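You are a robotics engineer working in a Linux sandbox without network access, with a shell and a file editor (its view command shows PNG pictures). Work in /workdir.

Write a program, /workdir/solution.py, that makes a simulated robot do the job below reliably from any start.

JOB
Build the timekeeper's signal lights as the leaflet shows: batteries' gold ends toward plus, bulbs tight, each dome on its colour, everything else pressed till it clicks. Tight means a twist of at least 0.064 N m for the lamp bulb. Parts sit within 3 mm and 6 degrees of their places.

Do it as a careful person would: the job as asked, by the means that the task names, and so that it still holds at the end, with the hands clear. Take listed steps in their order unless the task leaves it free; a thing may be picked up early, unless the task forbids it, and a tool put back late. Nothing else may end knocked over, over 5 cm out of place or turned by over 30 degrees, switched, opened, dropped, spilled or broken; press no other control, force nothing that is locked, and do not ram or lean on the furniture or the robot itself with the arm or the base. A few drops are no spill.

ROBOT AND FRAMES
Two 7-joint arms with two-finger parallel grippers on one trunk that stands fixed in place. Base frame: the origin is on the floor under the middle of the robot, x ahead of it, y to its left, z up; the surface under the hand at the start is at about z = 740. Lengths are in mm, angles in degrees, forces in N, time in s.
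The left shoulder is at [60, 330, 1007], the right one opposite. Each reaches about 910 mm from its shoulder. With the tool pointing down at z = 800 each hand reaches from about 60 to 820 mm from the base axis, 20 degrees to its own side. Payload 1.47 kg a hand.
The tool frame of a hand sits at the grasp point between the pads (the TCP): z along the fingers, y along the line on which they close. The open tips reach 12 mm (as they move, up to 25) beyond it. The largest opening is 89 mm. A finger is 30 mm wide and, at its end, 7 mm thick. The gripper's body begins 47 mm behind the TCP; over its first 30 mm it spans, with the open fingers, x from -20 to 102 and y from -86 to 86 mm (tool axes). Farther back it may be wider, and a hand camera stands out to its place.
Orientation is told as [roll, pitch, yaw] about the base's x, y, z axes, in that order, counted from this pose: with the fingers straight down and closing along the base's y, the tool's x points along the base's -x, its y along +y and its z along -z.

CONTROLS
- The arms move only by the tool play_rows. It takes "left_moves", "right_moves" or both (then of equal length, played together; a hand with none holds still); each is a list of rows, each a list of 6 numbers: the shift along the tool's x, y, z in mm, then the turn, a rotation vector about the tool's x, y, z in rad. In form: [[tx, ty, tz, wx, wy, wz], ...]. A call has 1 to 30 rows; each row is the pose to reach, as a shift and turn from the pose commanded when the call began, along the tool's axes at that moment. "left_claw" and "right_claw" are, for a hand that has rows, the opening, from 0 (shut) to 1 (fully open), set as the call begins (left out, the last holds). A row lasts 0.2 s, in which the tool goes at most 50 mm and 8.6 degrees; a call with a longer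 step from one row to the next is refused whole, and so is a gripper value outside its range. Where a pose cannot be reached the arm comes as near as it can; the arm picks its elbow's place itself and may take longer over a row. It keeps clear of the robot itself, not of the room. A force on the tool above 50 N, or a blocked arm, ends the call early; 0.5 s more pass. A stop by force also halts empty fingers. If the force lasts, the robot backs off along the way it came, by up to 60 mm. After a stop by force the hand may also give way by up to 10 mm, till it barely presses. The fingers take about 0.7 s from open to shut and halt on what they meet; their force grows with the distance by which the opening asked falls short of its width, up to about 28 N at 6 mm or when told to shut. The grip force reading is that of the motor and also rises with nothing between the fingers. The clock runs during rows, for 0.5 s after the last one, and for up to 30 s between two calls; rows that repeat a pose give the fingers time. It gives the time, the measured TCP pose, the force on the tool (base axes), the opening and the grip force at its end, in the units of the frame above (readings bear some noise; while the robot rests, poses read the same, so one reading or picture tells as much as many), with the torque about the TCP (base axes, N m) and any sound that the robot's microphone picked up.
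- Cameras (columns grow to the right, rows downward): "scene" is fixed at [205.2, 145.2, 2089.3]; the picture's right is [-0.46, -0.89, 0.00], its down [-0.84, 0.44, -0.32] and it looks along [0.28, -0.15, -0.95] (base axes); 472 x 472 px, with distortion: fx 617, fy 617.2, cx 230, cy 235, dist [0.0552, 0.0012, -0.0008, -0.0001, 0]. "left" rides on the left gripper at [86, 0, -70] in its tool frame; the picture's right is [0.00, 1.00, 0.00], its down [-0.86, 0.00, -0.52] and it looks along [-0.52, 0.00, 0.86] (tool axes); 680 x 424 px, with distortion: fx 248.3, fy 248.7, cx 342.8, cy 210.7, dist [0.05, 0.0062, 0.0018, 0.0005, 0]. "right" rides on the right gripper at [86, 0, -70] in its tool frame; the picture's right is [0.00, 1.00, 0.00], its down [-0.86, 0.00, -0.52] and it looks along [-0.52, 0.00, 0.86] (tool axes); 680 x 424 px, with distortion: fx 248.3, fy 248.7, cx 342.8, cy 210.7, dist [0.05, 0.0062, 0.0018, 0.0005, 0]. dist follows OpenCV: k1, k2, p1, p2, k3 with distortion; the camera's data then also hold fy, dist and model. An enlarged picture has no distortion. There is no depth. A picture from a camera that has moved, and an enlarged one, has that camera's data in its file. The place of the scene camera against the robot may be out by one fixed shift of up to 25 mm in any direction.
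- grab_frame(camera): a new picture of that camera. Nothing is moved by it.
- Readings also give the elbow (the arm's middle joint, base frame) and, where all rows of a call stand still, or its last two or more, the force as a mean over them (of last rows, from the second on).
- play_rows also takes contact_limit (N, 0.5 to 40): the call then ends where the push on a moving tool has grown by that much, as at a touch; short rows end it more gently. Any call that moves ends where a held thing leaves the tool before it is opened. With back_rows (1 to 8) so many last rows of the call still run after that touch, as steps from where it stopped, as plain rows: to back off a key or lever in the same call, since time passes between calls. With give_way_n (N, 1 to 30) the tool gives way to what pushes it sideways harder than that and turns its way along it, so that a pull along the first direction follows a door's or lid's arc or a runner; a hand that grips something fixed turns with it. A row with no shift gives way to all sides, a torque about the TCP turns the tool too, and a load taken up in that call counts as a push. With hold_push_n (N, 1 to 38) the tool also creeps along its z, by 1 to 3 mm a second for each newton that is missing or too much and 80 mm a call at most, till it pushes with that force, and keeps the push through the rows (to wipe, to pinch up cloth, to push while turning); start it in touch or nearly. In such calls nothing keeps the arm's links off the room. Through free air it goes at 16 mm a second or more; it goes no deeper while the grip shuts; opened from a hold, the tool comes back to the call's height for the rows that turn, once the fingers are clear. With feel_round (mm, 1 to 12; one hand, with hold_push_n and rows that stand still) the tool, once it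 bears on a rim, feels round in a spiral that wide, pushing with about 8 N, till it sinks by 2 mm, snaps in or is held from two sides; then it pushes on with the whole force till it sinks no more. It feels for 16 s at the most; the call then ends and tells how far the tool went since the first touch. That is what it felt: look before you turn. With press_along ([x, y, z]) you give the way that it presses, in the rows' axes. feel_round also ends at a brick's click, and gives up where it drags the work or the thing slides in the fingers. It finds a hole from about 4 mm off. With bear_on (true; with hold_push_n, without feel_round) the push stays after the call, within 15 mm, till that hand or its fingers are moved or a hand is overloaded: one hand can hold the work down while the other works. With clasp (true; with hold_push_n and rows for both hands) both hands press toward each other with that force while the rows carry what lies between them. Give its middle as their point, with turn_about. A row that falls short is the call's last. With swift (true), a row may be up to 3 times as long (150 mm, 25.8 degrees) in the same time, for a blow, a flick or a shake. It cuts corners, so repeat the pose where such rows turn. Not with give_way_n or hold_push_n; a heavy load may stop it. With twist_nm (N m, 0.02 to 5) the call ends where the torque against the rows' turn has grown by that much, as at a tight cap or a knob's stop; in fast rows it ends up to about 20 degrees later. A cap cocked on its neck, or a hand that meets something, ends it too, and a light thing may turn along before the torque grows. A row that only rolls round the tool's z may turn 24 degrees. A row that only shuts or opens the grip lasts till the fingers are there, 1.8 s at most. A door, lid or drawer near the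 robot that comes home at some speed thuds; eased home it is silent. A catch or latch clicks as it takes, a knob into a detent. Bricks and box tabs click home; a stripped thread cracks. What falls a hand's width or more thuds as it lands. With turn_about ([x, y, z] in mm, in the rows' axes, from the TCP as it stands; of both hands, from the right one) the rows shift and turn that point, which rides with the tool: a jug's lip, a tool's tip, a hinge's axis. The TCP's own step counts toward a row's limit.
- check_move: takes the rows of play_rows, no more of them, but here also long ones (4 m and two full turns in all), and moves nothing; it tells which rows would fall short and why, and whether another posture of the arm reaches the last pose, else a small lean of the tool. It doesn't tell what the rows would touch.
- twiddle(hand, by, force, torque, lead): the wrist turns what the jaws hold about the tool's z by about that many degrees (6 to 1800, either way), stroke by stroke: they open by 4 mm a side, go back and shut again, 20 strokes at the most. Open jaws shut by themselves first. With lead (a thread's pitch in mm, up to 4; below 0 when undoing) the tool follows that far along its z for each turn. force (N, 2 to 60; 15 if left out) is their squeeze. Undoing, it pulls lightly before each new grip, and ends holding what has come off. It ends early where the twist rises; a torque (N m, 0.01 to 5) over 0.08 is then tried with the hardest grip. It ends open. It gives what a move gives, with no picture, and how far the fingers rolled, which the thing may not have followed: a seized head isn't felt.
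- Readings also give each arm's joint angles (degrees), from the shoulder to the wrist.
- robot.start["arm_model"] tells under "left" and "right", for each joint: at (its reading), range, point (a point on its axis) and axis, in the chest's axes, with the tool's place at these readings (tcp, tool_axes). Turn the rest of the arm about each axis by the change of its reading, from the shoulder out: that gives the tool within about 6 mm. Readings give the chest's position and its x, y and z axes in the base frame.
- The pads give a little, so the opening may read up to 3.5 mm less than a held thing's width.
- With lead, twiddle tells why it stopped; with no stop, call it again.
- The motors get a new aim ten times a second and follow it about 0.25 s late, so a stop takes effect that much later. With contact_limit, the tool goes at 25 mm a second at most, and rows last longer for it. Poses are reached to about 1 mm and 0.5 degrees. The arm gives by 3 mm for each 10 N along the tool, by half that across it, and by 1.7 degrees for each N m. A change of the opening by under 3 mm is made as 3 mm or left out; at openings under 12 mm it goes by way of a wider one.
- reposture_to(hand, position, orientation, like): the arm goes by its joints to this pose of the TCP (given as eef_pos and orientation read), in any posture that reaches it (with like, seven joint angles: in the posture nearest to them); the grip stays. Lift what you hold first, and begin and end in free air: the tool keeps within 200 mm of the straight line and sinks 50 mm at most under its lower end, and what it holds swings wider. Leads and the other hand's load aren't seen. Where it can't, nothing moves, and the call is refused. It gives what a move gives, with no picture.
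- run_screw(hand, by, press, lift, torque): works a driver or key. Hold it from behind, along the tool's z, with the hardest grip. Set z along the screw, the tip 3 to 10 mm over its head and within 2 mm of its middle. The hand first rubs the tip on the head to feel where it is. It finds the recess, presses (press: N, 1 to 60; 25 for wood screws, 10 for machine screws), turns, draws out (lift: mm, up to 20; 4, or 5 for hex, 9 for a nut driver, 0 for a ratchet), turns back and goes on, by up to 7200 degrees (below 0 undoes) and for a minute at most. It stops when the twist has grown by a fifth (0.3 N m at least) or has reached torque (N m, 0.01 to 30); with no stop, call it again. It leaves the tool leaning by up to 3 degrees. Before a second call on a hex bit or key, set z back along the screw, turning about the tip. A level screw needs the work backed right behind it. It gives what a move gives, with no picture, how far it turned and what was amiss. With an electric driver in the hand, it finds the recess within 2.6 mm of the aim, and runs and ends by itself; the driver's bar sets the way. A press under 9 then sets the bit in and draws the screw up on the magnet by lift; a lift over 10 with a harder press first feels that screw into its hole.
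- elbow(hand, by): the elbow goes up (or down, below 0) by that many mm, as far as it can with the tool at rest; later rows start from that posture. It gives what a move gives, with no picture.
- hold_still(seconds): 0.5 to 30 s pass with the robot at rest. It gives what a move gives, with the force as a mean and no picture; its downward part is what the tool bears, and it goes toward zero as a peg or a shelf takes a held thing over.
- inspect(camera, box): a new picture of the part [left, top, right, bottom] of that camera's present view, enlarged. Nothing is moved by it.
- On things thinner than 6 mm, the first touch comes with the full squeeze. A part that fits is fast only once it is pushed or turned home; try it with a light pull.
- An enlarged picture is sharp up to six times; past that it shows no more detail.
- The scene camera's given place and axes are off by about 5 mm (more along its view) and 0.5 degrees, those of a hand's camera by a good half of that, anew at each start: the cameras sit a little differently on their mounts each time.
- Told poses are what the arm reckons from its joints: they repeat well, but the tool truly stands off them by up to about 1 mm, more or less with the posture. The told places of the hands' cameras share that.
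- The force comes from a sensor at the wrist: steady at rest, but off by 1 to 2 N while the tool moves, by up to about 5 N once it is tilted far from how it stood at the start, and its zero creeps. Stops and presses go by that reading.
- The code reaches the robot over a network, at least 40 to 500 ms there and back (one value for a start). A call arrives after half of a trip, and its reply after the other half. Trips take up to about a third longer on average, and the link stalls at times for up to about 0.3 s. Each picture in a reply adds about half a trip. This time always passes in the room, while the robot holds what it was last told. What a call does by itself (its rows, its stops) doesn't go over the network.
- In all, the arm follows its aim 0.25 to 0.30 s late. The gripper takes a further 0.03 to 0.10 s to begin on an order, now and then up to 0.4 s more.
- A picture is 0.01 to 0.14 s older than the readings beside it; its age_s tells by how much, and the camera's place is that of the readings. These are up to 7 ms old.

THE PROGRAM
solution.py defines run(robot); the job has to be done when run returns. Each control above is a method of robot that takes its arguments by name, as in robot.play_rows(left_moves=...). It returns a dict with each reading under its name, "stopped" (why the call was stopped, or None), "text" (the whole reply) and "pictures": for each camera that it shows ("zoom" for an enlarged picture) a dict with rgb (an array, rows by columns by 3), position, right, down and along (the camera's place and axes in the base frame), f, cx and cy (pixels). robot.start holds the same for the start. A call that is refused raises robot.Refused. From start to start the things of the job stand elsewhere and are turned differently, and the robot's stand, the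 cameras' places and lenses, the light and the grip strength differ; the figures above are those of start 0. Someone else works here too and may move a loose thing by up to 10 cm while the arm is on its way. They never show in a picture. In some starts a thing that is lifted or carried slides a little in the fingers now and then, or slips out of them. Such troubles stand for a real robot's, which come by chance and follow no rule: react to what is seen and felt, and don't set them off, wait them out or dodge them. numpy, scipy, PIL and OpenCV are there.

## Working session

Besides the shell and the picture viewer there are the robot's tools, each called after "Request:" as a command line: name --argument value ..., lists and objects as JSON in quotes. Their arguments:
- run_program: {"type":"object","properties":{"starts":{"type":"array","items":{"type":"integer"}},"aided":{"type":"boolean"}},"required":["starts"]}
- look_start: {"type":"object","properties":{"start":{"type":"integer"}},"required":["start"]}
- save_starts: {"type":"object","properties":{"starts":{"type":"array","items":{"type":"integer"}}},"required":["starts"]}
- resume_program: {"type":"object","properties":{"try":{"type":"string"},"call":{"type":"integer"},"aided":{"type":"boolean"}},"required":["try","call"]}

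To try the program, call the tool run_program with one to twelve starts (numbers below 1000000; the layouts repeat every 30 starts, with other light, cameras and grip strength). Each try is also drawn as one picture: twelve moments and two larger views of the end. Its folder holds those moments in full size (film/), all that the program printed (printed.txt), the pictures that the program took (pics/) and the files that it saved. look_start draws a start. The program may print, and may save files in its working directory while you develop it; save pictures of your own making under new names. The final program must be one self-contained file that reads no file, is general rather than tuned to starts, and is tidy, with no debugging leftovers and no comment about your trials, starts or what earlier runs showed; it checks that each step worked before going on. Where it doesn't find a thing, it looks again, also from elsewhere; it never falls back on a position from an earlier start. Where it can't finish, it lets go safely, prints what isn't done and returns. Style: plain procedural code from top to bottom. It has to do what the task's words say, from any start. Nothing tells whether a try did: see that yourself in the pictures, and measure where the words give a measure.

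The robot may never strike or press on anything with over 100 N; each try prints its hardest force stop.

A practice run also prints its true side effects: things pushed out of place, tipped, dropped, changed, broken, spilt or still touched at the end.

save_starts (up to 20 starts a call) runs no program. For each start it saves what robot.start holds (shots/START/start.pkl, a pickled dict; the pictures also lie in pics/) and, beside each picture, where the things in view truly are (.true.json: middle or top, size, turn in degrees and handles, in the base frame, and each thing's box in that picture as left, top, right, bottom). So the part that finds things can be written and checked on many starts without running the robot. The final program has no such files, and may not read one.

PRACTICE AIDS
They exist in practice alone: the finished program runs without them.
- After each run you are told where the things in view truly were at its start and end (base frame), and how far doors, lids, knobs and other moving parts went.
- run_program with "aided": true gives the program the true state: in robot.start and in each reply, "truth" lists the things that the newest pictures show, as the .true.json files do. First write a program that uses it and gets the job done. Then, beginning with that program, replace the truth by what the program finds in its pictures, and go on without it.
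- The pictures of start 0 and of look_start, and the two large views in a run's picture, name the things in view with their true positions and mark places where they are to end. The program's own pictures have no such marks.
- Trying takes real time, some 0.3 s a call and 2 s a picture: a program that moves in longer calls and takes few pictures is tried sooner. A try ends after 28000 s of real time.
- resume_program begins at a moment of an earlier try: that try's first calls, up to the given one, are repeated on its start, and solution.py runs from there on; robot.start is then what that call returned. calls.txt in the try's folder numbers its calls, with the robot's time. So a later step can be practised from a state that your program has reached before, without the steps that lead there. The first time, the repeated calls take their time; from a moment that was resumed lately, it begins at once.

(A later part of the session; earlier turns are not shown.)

Request:
run_program --starts '[2034,2035,2036,2037,2038,2039,2040,2041,2042,2043,2044,2045]' --aided false

```text
start 2034: the program ran to its end; ended at 927 s after 471 calls; force stops 0; side effects: none; picture: runs/044_start2034/film.png
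truly, at the start (base frame, mm): signal case middle [573.0, -67.0, 769.0], turned -90.0 degrees; lamp reflector middle [728.0, -129.0, 748.0], turned -130.0 degrees; lamp reflector middle [443.0, -166.0, 748.0], turned 14.0 degrees; lamp reflector middle [528.0, -347.0, 748.0], turned -122.0 degrees; thick battery middle [306.0, 52.0, 753.0], turned -51.0 degrees; thick battery middle [428.0, -33.0, 753.0], turned -2.0 degrees; battery cover middle [684.0, 293.0, 756.0], turned -26.0 degrees; lamp bulb middle [722.0, -249.0, 752.0], turned -40.0 degrees; lamp bulb middle [390.0, -103.0, 752.0], turned 12.0 degrees; lamp bulb middle [374.0, -166.0, 752.0], turned 97.0 degrees; green dome middle [701.0, 136.0, 767.0], turned 81.0 degrees; amber dome middle [730.0, -325.0, 767.0], turned -18.0 degrees; red dome middle [730.0, -1.0, 767.0], turned 123.0 degrees; button cap middle [429.0, 174.0, 750.0], turned -7.0 degrees; bulb holder middle [583.0, -257.0, 750.0], turned -90.0 degrees; battery rest middle [548.0, 128.0, 745.0], turned -90.0 degrees
truly, at the end (base frame, mm): signal case middle [573.0, -67.0, 769.0], turned -90.0 degrees; lamp reflector middle [607.0, 14.0, 786.0], turned 51.0 degrees; lamp reflector middle [607.0, -150.0, 786.0], turned -77.0 degrees; lamp reflector middle [607.0, -67.0, 786.0], turned 148.0 degrees; thick battery middle [529.0, -44.0, 793.0], turned -90.0 degrees; thick battery middle [529.0, 10.0, 793.0], turned -90.0 degrees; battery cover middle [529.0, -17.0, 795.0], turned -90.0 degrees; lamp bulb middle [607.0, 15.0, 809.0], turned 131.0 degrees; lamp bulb middle [607.0, -67.0, 809.0], turned -123.0 degrees; lamp bulb middle [607.0, -149.0, 809.0], turned -129.0 degrees; green dome middle [607.0, 15.0, 812.0], turned 59.0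 degrees; amber dome middle [607.0, -67.0, 812.0], turned -45.0 degrees; red dome middle [607.0, -149.0, 812.0], turned -180.0 degrees; button cap middle [529.0, -142.0, 792.0], turned -87.0 degrees; blue club t-shirt middle [438.0, 634.0, 781.0], its own corners (two of the hem, then the upper outer ends) [[302.0, 678.0, 742.0], [438.0, 652.0, 741.0], [352.0, 557.0, 743.0], [368.0, 713.0, 741.0]], the middle of its top edge [578.0, 625.0, 749.0], 13% lying open

start 2035: the program ran to its end; ended at 1166 s after 557 calls; force stops 0; side effects: none; picture: runs/044_start2035/film.png
truly, at the start (base frame, mm): signal case middle [576.0, 30.0, 769.0], turned -90.0 degrees; lamp reflector middle [336.0, -151.0, 748.0], turned 118.0 degrees; lamp reflector middle [604.0, -236.0, 748.0], turned -5.0 degrees; lamp reflector middle [727.0, -255.0, 748.0], turned -121.0 degrees; thick battery middle [743.0, 349.0, 753.0], turned 41.0 degrees; thick battery middle [405.0, 18.0, 753.0], turned 122.0 degrees; battery cover middle [609.0, 346.0, 756.0], turned 99.0 degrees; lamp bulb middle [451.0, -168.0, 752.0], turned -1.0 degrees; lamp bulb middle [410.0, -94.0, 752.0], turned 94.0 degrees; lamp bulb middle [611.0, -334.0, 752.0], turned -58.0 degrees; green dome middle [745.0, 232.0, 767.0], turned 6.0 degrees; amber dome middle [718.0, -153.0, 767.0], turned -96.0 degrees; red dome middle [715.0, 46.0, 767.0], turned -20.0 degrees; button cap middle [476.0, 298.0, 750.0], turned 97.0 degrees; battery rest middle [548.0, 228.0, 745.0], turned -90.0 degrees; bulb holder middle [583.0, -157.0, 750.0], turned -90.0 degrees
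truly, at the end (base frame, mm): signal case middle [576.0, 30.0, 769.0], turned -90.0 degrees; lamp reflector middle [610.0, -52.0, 786.0], turned 44.0 degrees; lamp reflector middle [609.0, 113.0, 786.0], turned -3.0 degrees; lamp reflector middle [610.0, 30.0, 786.0], turned -91.0 degrees; thick battery middle [531.0, 53.0, 793.0], turned -89.0 degrees; thick battery middle [531.0, 107.0, 793.0], turned -90.0 degrees; battery cover middle [531.0, 80.0, 795.0], turned -90.0 degrees; lamp bulb middle [610.0, -52.0, 809.0], turned -124.0 degrees; lamp bulb middle [609.0, 112.0, 809.0], turned 173.0 degrees; lamp bulb middle [610.0, 30.0, 809.0], turned -141.0 degrees; green dome middle [609.0, 112.0, 812.0], turned 119.0 degrees; amber dome middle [610.0, 30.0, 812.0], turned -51.0 degrees; red dome middle [610.0, -52.0, 812.0], turned -146.0 degrees; button cap middle [532.0, -45.0, 792.0], turned -37.0 degrees; blue club t-shirt middle [438.0, 734.0, 781.0], its own corners (two of the hem, then the upper outer ends) [[302.0, 778.0, 742.0], [438.0, 752.0, 741.0], [352.0, 657.0, 743.0], [368.0, 813.0, 741.0]], the middle of its top edge [578.0, 725.0, 749.0], 13% lying open
Setback: the arm stopped on its way: stopped (left hand): the held thing left the tool; the commanded pose is now the measured one
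Setback: the arm stopped on its way: stopped (left hand): the held thing left the tool; the commanded pose is now the measured one

start 2036: the program ran to its end; ended at 1069 s after 524 calls; force stops 0; side effects: none; picture: runs/044_start2036/film.png
truly, at the start (base frame, mm): signal case middle [573.0, -67.0, 769.0], turned -90.0 degrees; lamp reflector middle [547.0, -342.0, 748.0], turned -35.0 degrees; lamp reflector middle [399.0, -78.0, 748.0], turned -118.0 degrees; lamp reflector middle [403.0, -368.0, 748.0], turned -116.0 degrees; thick battery middle [507.0, 302.0, 753.0], turned 59.0 degrees; thick battery middle [419.0, 168.0, 753.0], turned 58.0 degrees; battery cover middle [657.0, 252.0, 756.0], turned 69.0 degrees; lamp bulb middle [731.0, -387.0, 752.0], turned 164.0 degrees; lamp bulb middle [722.0, -145.0, 752.0], turned -24.0 degrees; lamp bulb middle [632.0, -354.0, 752.0], turned 179.0 degrees; green dome middle [704.0, -75.0, 773.0], turned 175.0 degrees; amber dome middle [734.0, -249.0, 767.0], turned 46.0 degrees; red dome middle [729.0, 48.0, 767.0], turned 36.0 degrees; button cap middle [422.0, 0.0, 750.0], turned -125.0 degrees; bulb holder middle [583.0, -257.0, 750.0], turned -90.0 degrees; battery rest middle [548.0, 128.0, 745.0], turned -90.0 degrees
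truly, at the end (base frame, mm): signal case middle [573.0, -67.0, 769.0], turned -90.0 degrees; lamp reflector middle [607.0, -67.0, 786.0], turned 175.0 degrees; lamp reflector middle [607.0, 15.0, 786.0], turned -86.0 degrees; lamp reflector middle [607.0, -149.0, 786.0], turned -99.0 degrees; thick battery middle [529.0, 10.0, 793.0], turned -90.0 degrees; thick battery middle [529.0, -44.0, 793.0], turned -90.0 degrees; battery cover middle [529.0, -17.0, 795.0], turned -90.0 degrees; lamp bulb middle [607.0, -67.0, 809.0], turned 90.0 degrees; lamp bulb middle [607.0, 15.0, 809.0], turned -141.0 degrees; green dome middle [607.0, 15.0, 812.0], turned -46.0 degrees; amber dome middle [607.0, -67.0, 812.0], turned -76.0 degrees; red dome middle [607.0, -149.0, 812.0], turned -143.0 degrees; button cap middle [529.0, -142.0, 792.0], turned 9.0 degrees; blue club t-shirt middle [438.0, 634.0, 781.0], its own corners (two of the hem, then the upper outer ends) [[302.0, 678.0, 742.0], [438.0, 652.0, 741.0], [352.0, 557.0, 743.0], [368.0, 713.0, 741.0]], the middle of its top edge [578.0, 625.0, 749.0], 13% lying open

start 2037: the program ran to its end; ended at 1200 s after 530 calls; force stops 0; side effects: none; picture: runs/044_start2037/film.png
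truly, at the start (base frame, mm): signal case middle [573.0, 33.0, 769.0], turned -90.0 degrees; lamp reflector middle [507.0, -258.0, 748.0], turned 144.0 degrees; lamp reflector middle [788.0, -247.0, 748.0], turned 58.0 degrees; lamp reflector middle [636.0, -269.0, 748.0], turned 129.0 degrees; thick battery middle [554.0, 332.0, 753.0], turned -102.0 degrees; thick battery middle [703.0, 117.0, 753.0], turned -139.0 degrees; battery cover middle [754.0, 337.0, 756.0], turned -133.0 degrees; lamp bulb middle [618.0, -348.0, 752.0], turned 152.0 degrees; lamp bulb middle [417.0, -229.0, 752.0], turned 26.0 degrees; lamp bulb middle [719.0, -9.0, 752.0], turned 132.0 degrees; green dome middle [411.0, 43.0, 767.0], turned -64.0 degrees; amber dome middle [424.0, -128.0, 767.0], turned -115.0 degrees; red dome middle [726.0, -152.0, 767.0], turned -81.0 degrees; button cap middle [357.0, 185.0, 750.0], turned -67.0 degrees; bulb holder middle [583.0, -157.0, 750.0], turned -90.0 degrees; battery rest middle [548.0, 228.0, 745.0], turned -90.0 degrees
truly, at the end (base frame, mm): signal case middle [572.0, 33.0, 769.0], turned -90.0 degrees; lamp reflector middle [606.0, 115.0, 786.0], turned -124.0 degrees; lamp reflector middle [607.0, -49.0, 786.0], turned 74.0 degrees; lamp reflector middle [606.0, 33.0, 786.0], turned -126.0 degrees; thick battery middle [528.0, 55.0, 793.0], turned -90.0 degrees; thick battery middle [528.0, 110.0, 793.0], turned -90.0 degrees; battery cover middle [528.0, 83.0, 795.0], turned 90.0 degrees; lamp bulb middle [606.0, 115.0, 809.0], turned -126.0 degrees; lamp bulb middle [606.0, 33.0, 809.0], turned -111.0 degrees; lamp bulb middle [607.0, -49.0, 809.0], turned -105.0 degrees; green dome middle [311.0, -5.0, 774.0], turned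 -125.0 degrees; amber dome middle [424.0, -128.0, 767.0], turned -115.0 degrees; red dome middle [726.0, -152.0, 767.0], turned -81.0 degrees; button cap middle [529.0, -42.0, 792.0], turned -43.0 degrees; blue club t-shirt middle [438.0, 734.0, 781.0], its own corners (two of the hem, then the upper outer ends) [[302.0, 778.0, 742.0], [438.0, 752.0, 741.0], [352.0, 657.0, 743.0], [368.0, 813.0, 741.0]], the middle of its top edge [578.0, 725.0, 749.0], 13% lying open
Setback: the arm stopped on its way: stopped (right hand): the held thing left the tool; the commanded pose is now the measured one
Setback: the dome is not between the fingers
Setback: the dome is not between the fingers
Setback: the dome is not between the fingers
Setback: the dome is not between the fingers
Setback: the dome is not between the fingers
Setback: the dome is not between the fingers
Setback: the dome is not between the fingers
Setback: the dome does not go into its seat
Setback: the dome is not between the fingers
Stopped: the dome could not be fitted
Not done: dome, dome, dome

start 2038: the program ran to its end; ended at 1001 s after 535 calls; force stops 0; side effects: none; picture: runs/044_start2038/film.png
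truly, at the start (base frame, mm): signal case middle [523.0, 64.0, 769.0], turned -8.0 degrees; lamp reflector middle [417.0, -158.0, 748.0], turned 12.0 degrees; lamp reflector middle [524.0, -81.0, 748.0], turned -60.0 degrees; lamp reflector middle [668.0, -321.0, 748.0], turned -20.0 degrees; thick battery middle [505.0, 228.0, 756.0], turned -169.0 degrees; thick battery middle [395.0, 344.0, 753.0], turned -38.0 degrees; battery cover middle [516.0, 430.0, 756.0], turned -18.0 degrees; lamp bulb middle [727.0, -74.0, 752.0], turned 151.0 degrees; lamp bulb middle [539.0, -373.0, 752.0], turned 94.0 degrees; lamp bulb middle [629.0, -240.0, 752.0], turned -177.0 degrees; green dome middle [721.0, 21.0, 767.0], turned -31.0 degrees; amber dome middle [757.0, -213.0, 767.0], turned -37.0 degrees; red dome middle [729.0, 145.0, 767.0], turned 60.0 degrees; button cap middle [728.0, 313.0, 750.0], turned -82.0 degrees; bulb holder middle [583.0, -157.0, 750.0], turned -90.0 degrees; battery rest middle [579.0, 216.0, 745.0], turned -90.0 degrees
truly, at the end (base frame, mm): signal case middle [523.0, 63.0, 769.0], turned -8.0 degrees; lamp reflector middle [447.0, 109.0, 786.0], turned 22.0 degrees; lamp reflector middle [528.0, 97.0, 786.0], turned -52.0 degrees; lamp reflector middle [610.0, 86.0, 786.0], turned -24.0 degrees; thick battery middle [494.0, 23.0, 793.0], turned -8.0 degrees; thick battery middle [440.0, 31.0, 793.0], turned -8.0 degrees; battery cover middle [467.0, 27.0, 795.0], turned -8.0 degrees; lamp bulb middle [528.0, 97.0, 809.0], turned -40.0 degrees; green dome middle [447.0, 109.0, 812.0], turned 82.0 degrees; amber dome middle [528.0, 97.0, 812.0], turned -73.0 degrees; red dome middle [609.0, 86.0, 812.0], turned 52.0 degrees; button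 cap middle [591.0, 9.0, 792.0], turned 106.0 degrees; blue club t-shirt middle [438.0, 734.0, 781.0], its own corners (two of the hem, then the upper outer ends) [[302.0, 778.0, 742.0], [438.0, 752.0, 741.0], [352.0, 657.0, 743.0], [368.0, 813.0, 741.0]], the middle of its top edge [578.0, 725.0, 749.0], 13% lying open
Setback: the dome has slipped out

start 2039: the program ran to its end; ended at 1177 s after 590 calls; force stops 0; side effects: none; picture: runs/044_start2039/film.png
truly, at the start (base frame, mm): signal case middle [580.0, 49.0, 769.0], turned 1.0 degrees; lamp reflector middle [806.0, -25.0, 748.0], turned -167.0 degrees; lamp reflector middle [578.0, -233.0, 748.0], turned 164.0 degrees; lamp reflector middle [667.0, -180.0, 748.0], turned -173.0 degrees; thick battery middle [607.0, 346.0, 753.0], turned -10.0 degrees; thick battery middle [488.0, 265.0, 753.0], turned -36.0 degrees; battery cover middle [578.0, 181.0, 756.0], turned -9.0 degrees; lamp bulb middle [732.0, -257.0, 752.0], turned -161.0 degrees; lamp bulb middle [476.0, -200.0, 752.0], turned 107.0 degrees; lamp bulb middle [482.0, -103.0, 752.0], turned 7.0 degrees; green dome middle [765.0, 290.0, 767.0], turned 159.0 degrees; amber dome middle [829.0, -193.0, 767.0], turned -166.0 degrees; red dome middle [774.0, 144.0, 767.0], turned -108.0 degrees; button cap middle [693.0, 402.0, 750.0], turned 29.0 degrees; bulb holder middle [633.0, -107.0, 750.0], turned -90.0 degrees; battery rest middle [598.0, 278.0, 745.0], turned -90.0 degrees
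truly, at the end (base frame, mm): signal case middle [580.0, 49.0, 769.0], turned 1.0 degrees; lamp reflector middle [662.0, 85.0, 786.0], turned 164.0 degrees; lamp reflector middle [498.0, 82.0, 786.0], turned 93.0 degrees; lamp reflector middle [579.0, 83.0, 786.0], turned 100.0 degrees; thick battery middle [503.0, 4.0, 793.0], turned 1.0 degrees; thick battery middle [558.0, 5.0, 793.0], turned 1.0 degrees; battery cover middle [531.0, 4.0, 795.0], turned 1.0 degrees; lamp bulb middle [661.0, 85.0, 809.0], turned 156.0 degrees; lamp bulb middle [497.0, 82.0, 809.0], turned -129.0 degrees; lamp bulb middle [579.0, 83.0, 809.0], turned 54.0 degrees; green dome middle [497.0, 82.0, 812.0], turned -131.0 degrees; amber dome middle [579.0, 83.0, 812.0], turned 34.0 degrees; red dome middle [661.0, 85.0, 812.0], turned 91.0 degrees; button cap middle [656.0, 7.0, 792.0], turned 49.0 degrees; blue club t-shirt middle [488.0, 784.0, 781.0], its own corners (two of the hem, then the upper outer ends) [[352.0, 828.0, 742.0], [488.0, 802.0, 741.0], [402.0, 707.0, 743.0], [418.0, 863.0, 741.0]], the middle of its top edge [628.0, 775.0, 749.0], 13% lying open
Setback: the reflector is not between the fingers
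Setback: the dome has slipped out

start 2040: the program ran to its end; ended at 1022 s after 507 calls; force stops 0; side effects: none; picture: runs/044_start2040/film.png
truly, at the start (base frame, mm): signal case middle [583.0, -53.0, 769.0], turned -91.0 degrees; lamp reflector middle [682.0, -356.0, 748.0], turned 145.0 degrees; lamp reflector middle [415.0, -102.0, 748.0], turned 172.0 degrees; lamp reflector middle [744.0, -224.0, 748.0], turned 76.0 degrees; thick battery middle [440.0, -11.0, 753.0], turned 57.0 degrees; thick battery middle [358.0, 111.0, 753.0], turned -111.0 degrees; battery cover middle [731.0, 246.0, 756.0], turned -51.0 degrees; lamp bulb middle [418.0, -362.0, 752.0], turned -90.0 degrees; lamp bulb middle [539.0, -407.0, 752.0], turned 72.0 degrees; lamp bulb middle [590.0, -332.0, 752.0], turned -179.0 degrees; green dome middle [730.0, -93.0, 767.0], turned -145.0 degrees; amber dome middle [327.0, -171.0, 767.0], turned -44.0 degrees; red dome middle [585.0, 344.0, 767.0], turned 18.0 degrees; button cap middle [461.0, 251.0, 750.0], turned 151.0 degrees; bulb holder middle [583.0, -257.0, 750.0], turned -90.0 degrees; battery rest middle [548.0, 128.0, 745.0], turned -90.0 degrees
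truly, at the end (base frame, mm): signal case middle [583.0, -53.0, 769.0], turned -91.0 degrees; lamp reflector middle [618.0, 28.0, 786.0], turned 171.0 degrees; lamp reflector middle [616.0, -136.0, 786.0], turned 34.0 degrees; thick battery middle [540.0, 25.0, 793.0], turned -90.0 degrees; thick battery middle [539.0, -29.0, 793.0], turned -91.0 degrees; battery cover middle [540.0, -2.0, 795.0], turned -91.0 degrees; green dome middle [618.0, 29.0, 812.0], turned 53.0 degrees; amber dome middle [617.0, -53.0, 812.0], turned 33.0 degrees; red dome middle [616.0, -135.0, 812.0], turned -26.0 degrees; button cap middle [538.0, -127.0, 792.0], turned 29.0 degrees; blue club t-shirt middle [438.0, 634.0, 781.0], its own corners (two of the hem, then the upper outer ends) [[302.0, 678.0, 742.0], [438.0, 652.0, 741.0], [352.0, 557.0, 743.0], [368.0, 713.0, 741.0]], the middle of its top edge [578.0, 625.0, 749.0], 13% lying open
Setback: the fingers did not close on the reflector
Setback: the arm stopped on its way: stopped (right hand): the held thing left the tool; the commanded pose is now the measured one

start 2041: the program ran to its end; ended at 1314 s after 609 calls; force stops 0; side effects: none; picture: runs/044_start2041/film.png
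truly, at the start (base frame, mm): signal case middle [593.0, -37.0, 769.0], turned 176.0 degrees; lamp reflector middle [506.0, -322.0, 748.0], turned 177.0 degrees; lamp reflector middle [354.0, -168.0, 748.0], turned 118.0 degrees; lamp reflector middle [573.0, -413.0, 748.0], turned 38.0 degrees; thick battery middle [657.0, 126.0, 755.0], turned -72.0 degrees; thick battery middle [393.0, -2.0, 753.0], turned -27.0 degrees; battery cover middle [781.0, 193.0, 756.0], turned -81.0 degrees; lamp bulb middle [423.0, -329.0, 752.0], turned -61.0 degrees; lamp bulb middle [487.0, -170.0, 752.0], turned -40.0 degrees; lamp bulb middle [629.0, -281.0, 752.0], turned -156.0 degrees; green dome middle [792.0, 19.0, 767.0], turned -10.0 degrees; amber dome middle [789.0, -289.0, 767.0], turned 44.0 degrees; red dome middle [669.0, 342.0, 767.0], turned -47.0 degrees; button cap middle [461.0, 178.0, 750.0], turned 120.0 degrees; battery rest middle [609.0, 186.0, 745.0], turned -101.0 degrees; bulb holder middle [633.0, -207.0, 750.0], turned -90.0 degrees
truly, at the end (base frame, mm): signal case middle [592.0, -37.0, 769.0], turned 176.0 degrees; lamp reflector middle [671.0, -77.0, 786.0], turned -166.0 degrees; lamp reflector middle [508.0, -65.0, 786.0], turned -22.0 degrees; lamp reflector middle [590.0, -71.0, 786.0], turned -11.0 degrees; thick battery middle [618.0, 5.0, 793.0], turned 176.0 degrees; thick battery middle [672.0, 1.0, 793.0], turned 176.0 degrees; battery cover middle [645.0, 3.0, 795.0], turned -5.0 degrees; lamp bulb middle [590.0, -71.0, 809.0], turned -146.0 degrees; lamp bulb middle [671.0, -77.0, 809.0], turned -147.0 degrees; green dome middle [671.0, -77.0, 812.0], turned 179.0 degrees; amber dome middle [590.0, -71.0, 812.0], turned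 131.0 degrees; red dome middle [508.0, -65.0, 812.0], turned 147.0 degrees; button cap middle [521.0, 13.0, 792.0], turned -38.0 degrees; blue club t-shirt middle [488.0, 684.0, 781.0], its own corners (two of the hem, then the upper outer ends) [[352.0, 728.0, 742.0], [488.0, 702.0, 741.0], [402.0, 607.0, 743.0], [418.0, 763.0, 741.0]], the middle of its top edge [628.0, 675.0, 749.0], 13% lying open
Setback: the arm stopped on its way: stopped (left hand): the held thing left the tool; the commanded pose is now the measured one
Setback: the reflector did not show in its seat
Setback: the reflector turns out to be in a seat

start 2042: the program ran to its end; ended at 1079 s after 514 calls; force stops 0; side effects: none; picture: runs/044_start2042/film.png
truly, at the start (base frame, mm): signal case middle [573.0, 133.0, 769.0], turned -90.0 degrees; lamp reflector middle [385.0, -41.0, 748.0], turned -87.0 degrees; lamp reflector middle [579.0, -271.0, 748.0], turned 75.0 degrees; lamp reflector middle [675.0, -198.0, 748.0], turned 174.0 degrees; thick battery middle [431.0, 161.0, 753.0], turned 88.0 degrees; thick battery middle [630.0, 318.0, 756.0], turned -179.0 degrees; battery cover middle [494.0, 471.0, 756.0], turned -168.0 degrees; lamp bulb middle [418.0, 71.0, 752.0], turned 130.0 degrees; lamp bulb middle [580.0, -140.0, 752.0], turned 35.0 degrees; lamp bulb middle [727.0, -78.0, 752.0], turned 171.0 degrees; green dome middle [720.0, 155.0, 767.0], turned -2.0 degrees; amber dome middle [709.0, 57.0, 773.0], turned -165.0 degrees; red dome middle [714.0, 248.0, 767.0], turned 117.0 degrees; button cap middle [380.0, 307.0, 750.0], turned -15.0 degrees; bulb holder middle [583.0, -57.0, 750.0], turned -90.0 degrees; battery rest middle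 [556.0, 346.0, 745.0], turned -93.0 degrees
truly, at the end (base frame, mm): signal case middle [572.0, 133.0, 769.0], turned -90.0 degrees; lamp reflector middle [607.0, 214.0, 786.0], turned 165.0 degrees; lamp reflector middle [606.0, 50.0, 786.0], turned -29.0 degrees; lamp reflector middle [606.0, 133.0, 786.0], turned -140.0 degrees; thick battery middle [528.0, 210.0, 793.0], turned -90.0 degrees; thick battery middle [528.0, 156.0, 793.0], turned -91.0 degrees; battery cover middle [528.0, 183.0, 795.0], turned 90.0 degrees; lamp bulb middle [606.0, 215.0, 809.0], turned -111.0 degrees; lamp bulb middle [606.0, 133.0, 809.0], turned -175.0 degrees; lamp bulb middle [605.0, 51.0, 809.0], turned -13.0 degrees; green dome middle [606.0, 215.0, 812.0], turned 59.0 degrees; amber dome middle [606.0, 133.0, 812.0], turned -168.0 degrees; red dome middle [605.0, 51.0, 812.0], turned -121.0 degrees; button cap middle [527.0, 58.0, 792.0], turned -65.0 degrees; blue club t-shirt middle [438.0, 834.0, 781.0], its own corners (two of the hem, then the upper outer ends) [[302.0, 878.0, 742.0], [438.0, 852.0, 741.0], [352.0, 757.0, 743.0], [368.0, 913.0, 741.0]], the middle of its top edge [578.0, 825.0, 749.0], 13% lying open; column foot middle [508.0, -792.0, 745.0], turned 180.0 degrees
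Setback: the reflector is not between the fingers

start 2043: the program ran to its end; ended at 959 s after 481 calls; force stops 0; side effects: none; picture: runs/044_start2043/film.png
truly, at the start (base frame, mm): signal case middle [607.0, -18.0, 769.0], turned -84.0 degrees; lamp reflector middle [543.0, -277.0, 748.0], turned 153.0 degrees; lamp reflector middle [758.0, -350.0, 748.0], turned -101.0 degrees; lamp reflector middle [471.0, -256.0, 748.0], turned 44.0 degrees; thick battery middle [459.0, 31.0, 753.0], turned -65.0 degrees; thick battery middle [761.0, 160.0, 753.0], turned 13.0 degrees; battery cover middle [677.0, 397.0, 756.0], turned 168.0 degrees; lamp bulb middle [786.0, 14.0, 752.0], turned -18.0 degrees; lamp bulb middle [446.0, -169.0, 752.0], turned -96.0 degrees; lamp bulb middle [684.0, -267.0, 752.0], turned 55.0 degrees; green dome middle [781.0, -69.0, 773.0], turned -172.0 degrees; amber dome middle [773.0, -177.0, 767.0], turned -77.0 degrees; red dome middle [752.0, 320.0, 767.0], turned 4.0 degrees; button cap middle [548.0, 269.0, 750.0], turned -10.0 degrees; battery rest middle [598.0, 178.0, 745.0], turned -90.0 degrees; bulb holder middle [633.0, -207.0, 750.0], turned -90.0 degrees
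truly, at the end (base frame, mm): signal case middle [607.0, -18.0, 769.0], turned -84.0 degrees; lamp reflector middle [650.0, -97.0, 786.0], turned 143.0 degrees; thick battery middle [555.0, 54.0, 793.0], turned -84.0 degrees; thick battery middle [561.0, 0.0, 793.0], turned -84.0 degrees; battery cover middle [558.0, 27.0, 795.0], turned 96.0 degrees; lamp bulb middle [632.0, 67.0, 809.0], turned -136.0 degrees; lamp bulb middle [641.0, -15.0, 809.0], turned -148.0 degrees; green dome middle [632.0, 67.0, 812.0], turned -152.0 degrees; amber dome middle [641.0, -15.0, 812.0], turned -47.0 degrees; red dome middle [650.0, -96.0, 812.0], turned -144.0 degrees; button cap middle [571.0, -97.0, 792.0], turned 86.0 degrees; blue club t-shirt middle [488.0, 684.0, 781.0], its own corners (two of the hem, then the upper outer ends) [[352.0, 728.0, 742.0], [488.0, 702.0, 741.0], [402.0, 607.0, 743.0], [418.0, 763.0, 741.0]], the middle of its top edge [628.0, 675.0, 749.0], 13% lying open

start 2044: the program ran to its end; ended at 1166 s after 528 calls; force stops 0; side effects: none; picture: runs/044_start2044/film.png
truly, at the start (base frame, mm): signal case middle [572.0, 19.0, 769.0], turned -92.0 degrees; lamp reflector middle [516.0, -323.0, 748.0], turned 139.0 degrees; lamp reflector middle [480.0, -239.0, 748.0], turned 176.0 degrees; lamp reflector middle [595.0, -341.0, 748.0], turned 66.0 degrees; thick battery middle [363.0, 184.0, 753.0], turned -115.0 degrees; thick battery middle [674.0, 282.0, 753.0], turned 2.0 degrees; battery cover middle [426.0, 422.0, 756.0], turned 147.0 degrees; lamp bulb middle [413.0, -69.0, 752.0], turned 118.0 degrees; lamp bulb middle [383.0, -4.0, 752.0], turned -21.0 degrees; lamp bulb middle [455.0, -97.0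, 752.0], turned 94.0 degrees; green dome middle [716.0, 202.0, 767.0], turned 119.0 degrees; amber dome middle [765.0, -228.0, 767.0], turned 172.0 degrees; red dome middle [727.0, 11.0, 767.0], turned 115.0 degrees; button cap middle [358.0, 77.0, 750.0], turned 15.0 degrees; bulb holder middle [583.0, -157.0, 750.0], turned -90.0 degrees; battery rest middle [548.0, 228.0, 745.0], turned -90.0 degrees
truly, at the end (base frame, mm): signal case middle [572.0, 19.0, 769.0], turned -92.0 degrees; lamp reflector middle [604.0, -65.0, 786.0], turned 154.0 degrees; lamp reflector middle [606.0, 17.0, 786.0], turned 9.0 degrees; lamp reflector middle [609.0, 100.0, 786.0], turned 135.0 degrees; thick battery middle [529.0, 43.0, 793.0], turned -92.0 degrees; thick battery middle [531.0, 97.0, 793.0], turned -92.0 degrees; battery cover middle [530.0, 70.0, 795.0], turned 88.0 degrees; lamp bulb middle [606.0, 17.0, 809.0], turned -89.0 degrees; lamp bulb middle [609.0, 99.0, 809.0], turned -128.0 degrees; lamp bulb middle [603.0, -65.0, 809.0], turned -157.0 degrees; green dome middle [609.0, 99.0, 812.0], turned 43.0 degrees; amber dome middle [606.0, 17.0, 812.0], turned -39.0 degrees; red dome middle [603.0, -65.0, 812.0], turned -166.0 degrees; button cap middle [525.0, -55.0, 792.0], turned 40.0 degrees; blue club t-shirt middle [438.0, 734.0, 781.0], its own corners (two of the hem, then the upper outer ends) [[302.0, 778.0, 742.0], [438.0, 752.0, 741.0], [352.0, 657.0, 743.0], [368.0, 813.0, 741.0]], the middle of its top edge [578.0, 725.0, 749.0], 13% lying open
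Setback: the fingers did not close on the reflector

start 2045: the program ran to its end; ended at 1104 s after 532 calls; force stops 0; side effects: none; picture: runs/044_start2045/film.png
truly, at the start (base frame, mm): signal case middle [580.0, 44.0, 769.0], turned -88.0 degrees; lamp reflector middle [291.0, -133.0, 748.0], turned -138.0 degrees; lamp reflector middle [537.0, -254.0, 748.0], turned 9.0 degrees; lamp reflector middle [624.0, -316.0, 748.0], turned 172.0 degrees; thick battery middle [502.0, 348.0, 753.0], turned 87.0 degrees; thick battery middle [663.0, 230.0, 753.0], turned -34.0 degrees; battery cover middle [687.0, 381.0, 756.0], turned 81.0 degrees; lamp bulb middle [401.0, -336.0, 752.0], turned 155.0 degrees; lamp bulb middle [417.0, -105.0, 752.0], turned -111.0 degrees; lamp bulb middle [723.0, -70.0, 752.0], turned 156.0 degrees; green dome middle [383.0, 194.0, 767.0], turned 109.0 degrees; amber dome middle [726.0, -173.0, 767.0], turned -51.0 degrees; red dome middle [721.0, 4.0, 767.0], turned -161.0 degrees; button cap middle [742.0, 243.0, 750.0], turned 144.0 degrees; battery rest middle [548.0, 228.0, 745.0], turned -90.0 degrees; bulb holder middle [583.0, -157.0, 750.0], turned -90.0 degrees
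truly, at the end (base frame, mm): signal case middle [579.0, 43.0, 769.0], turned -88.0 degrees; lamp reflector middle [616.0, -38.0, 786.0], turned -135.0 degrees; lamp reflector middle [613.0, 44.0, 786.0], turned -38.0 degrees; thick battery middle [534.0, 64.0, 793.0], turned -89.0 degrees; thick battery middle [532.0, 119.0, 793.0], turned -88.0 degrees; battery cover middle [533.0, 92.0, 795.0], turned -88.0 degrees; lamp bulb middle [613.0, 45.0, 809.0], turned -140.0 degrees; lamp bulb middle [615.0, -37.0, 809.0], turned -130.0 degrees; green dome middle [610.0, 127.0, 812.0], turned 60.0 degrees; amber dome middle [613.0, 45.0, 812.0], turned -85.0 degrees; red dome middle [615.0, -37.0, 812.0], turned -130.0 degrees; button cap middle [537.0, -33.0, 792.0], turned 64.0 degrees; blue club t-shirt middle [438.0, 734.0, 781.0], its own corners (two of the hem, then the upper outer ends) [[302.0, 778.0, 742.0], [438.0, 752.0, 741.0], [352.0, 657.0, 743.0], [368.0, 813.0, 741.0]], the middle of its top edge [578.0, 725.0, 749.0], 13% lying open
Setback: the cap is not between the fingers
```

```bash
cd /workdir; ls runs/044_start2037; cat runs/044_start2037/printed.txt; ls runs/044_start2037/pics | wc -l; grep -n "" runs/044_start2037/calls.txt | sed -n 380,530p | cut -c1-220
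```

```text
calls.txt
film
film.png
pics
printed.txt
solution.py
Setback: the arm stopped on its way: stopped (right hand): the held thing left the tool; the commanded pose is now the measured one
Setback: the dome is not between the fingers
Setback: the dome is not between the fingers
Setback: the dome is not between the fingers
Setback: the dome is not between the fingers
Setback: the dome is not between the fingers
Setback: the dome is not between the fingers
Setback: the dome is not between the fingers
Setback: the dome does not go into its seat
Setback: the dome is not between the fingers
Stopped: the dome could not be fitted
Not done: dome, dome, dome
276
380:380 888.0 s play_rows
381:381 891.0 s play_rows
382:382 892.9 s play_rows
383:383 894.9 s play_rows
384:384 896.7 s reposture_to
385:385 898.0 s play_rows
386:386 899.4 s reposture_to
387:387 902.3 s reposture_to
388:388 903.4 s reposture_to
389:389 903.7 s inspect
390:390 905.6 s reposture_to
391:391 905.9 s inspect
392:392 908.0 s reposture_to
393:393 908.3 s inspect
394:394 911.7 s reposture_to
395:395 913.7 s play_rows
396:396 916.2 s reposture_to
397:397 916.5 s inspect
398:398 919.2 s reposture_to
399:399 919.5 s inspect
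400:400 921.6 s reposture_to
401:401 921.9 s inspect
402:402 927.5 s reposture_to
403:403 927.8 s inspect
404:404 929.2 s reposture_to
405:405 929.5 s inspect
406:406 933.8 s play_rows
407:407 935.2 s reposture_to
408:408 936.3 s reposture_to
409:409 936.6 s inspect
410:410 939.0 s play_rows
411:411 940.7 s reposture_to
412:412 940.9 s inspect
413:413 947.5 s reposture_to
414:414 948.6 s reposture_to
415:415 948.9 s inspect
416:416 951.3 s play_rows
417:417 953.7 s reposture_to
418:418 954.0 s inspect
419:419 955.9 s reposture_to
420:420 957.1 s play_rows
421:421 957.4 s inspect
422:422 961.1 s reposture_to
423:423 962.2 s reposture_to
424:424 962.5 s inspect
425:425 964.9 s play_rows
426:426 966.9 s reposture_to
427:427 967.2 s inspect
428:428 969.2 s play_rows
429:429 973.0 s reposture_to
430:430 974.1 s reposture_to
431:431 978.5 s play_rows
432:432 980.6 s play_rows
433:433 983.0 s play_rows
434:434 984.9 s reposture_to
435:435 987.5 s reposture_to
436:436 988.8 s reposture_to
437:437 993.4 s play_rows
438:438 995.2 s play_rows
439:439 997.2 s play_rows
440:440 998.6 s reposture_to
441:441 1000.3 s reposture_to
442:442 1000.5 s inspect
443:443 1004.9 s play_rows
444:444 1008.1 s reposture_to
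445:445 1009.2 s reposture_to
446:446 1009.5 s inspect
447:447 1011.9 s play_rows
448:448 1015.2 s reposture_to
449:449 1015.5 s inspect
450:450 1017.3 s reposture_to
451:451 1017.6 s inspect
452:452 1022.4 s reposture_to
453:453 1023.5 s reposture_to
454:454 1023.8 s inspect
455:455 1026.1 s play_rows
456:456 1028.7 s reposture_to
457:457 1029.0 s inspect
458:458 1035.6 s reposture_to
459:459 1036.8 s reposture_to
460:460 1037.1 s inspect
461:461 1039.5 s play_rows
462:462 1042.2 s reposture_to
463:463 1042.5 s inspect
464:464 1044.4 s reposture_to
465:465 1044.7 s inspect
466:466 1047.1 s play_rows
467:467 1052.7 s reposture_to
468:468 1058.1 s play_rows
469:469 1059.3 s play_rows
470:470 1066.1 s play_rows
471:471 1069.0 s play_rows
472:472 1071.0 s play_rows
473:473 1072.3 s reposture_to
474:474 1073.9 s reposture_to
475:475 1074.1 s inspect
476:476 1078.2 s play_rows
477:477 1079.3 s reposture_to
478:478 1081.2 s reposture_to
479:479 1082.4 s reposture_to
480:480 1082.7 s inspect
481:481 1084.8 s play_rows
482:482 1086.8 s reposture_to
483:483 1087.0 s inspect
484:484 1093.8 s reposture_to
485:485 1095.0 s reposture_to
486:486 1095.2 s inspect
487:487 1096.8 s play_rows
488:488 1099.8 s play_rows
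489:489 1102.0 s play_rows
490:490 1104.0 s play_rows
491:491 1105.1 s reposture_to
492:492 1108.0 s reposture_to
493:493 1108.3 s inspect
494:494 1108.7 s inspect
495:495 1111.2 s play_rows
496:496 1111.5 s inspect
497:497 1111.9 s inspect
498:498 1113.5 s play_rows
499:499 1114.9 s play_rows
500:500 1132.3 s play_rows
501:501 1134.7 s play_rows
502:502 1137.1 s play_rows
503:503 1137.4 s inspect
504:504 1137.9 s inspect
505:505 1139.9 s play_rows
506:506 1140.1 s inspect
507:507 1140.6 s inspect
508:508 1142.2 s play_rows
509:509 1143.6 s play_rows
510:510 1161.0 s play_rows
511:511 1163.4 s play_rows
512:512 1165.0 s play_rows
513:513 1166.2 s play_rows
514:514 1168.8 s reposture_to
515:515 1170.0 s reposture_to
516:516 1173.4 s play_rows
517:517 1175.2 s play_rows
518:518 1177.2 s play_rows
519:519 1178.4 s reposture_to
520:520 1181.2 s reposture_to
521:521 1181.4 s inspect
522:522 1183.2 s reposture_to
523:523 1183.6 s inspect
524:524 1187.8 s play_rows
525:525 1191.3 s reposture_to
526:526 1192.5 s reposture_to
527:527 1192.7 s inspect
528:528 1195.1 s play_rows
529:529 1197.2 s reposture_to
530:530 1200.0 s reposture_to
```

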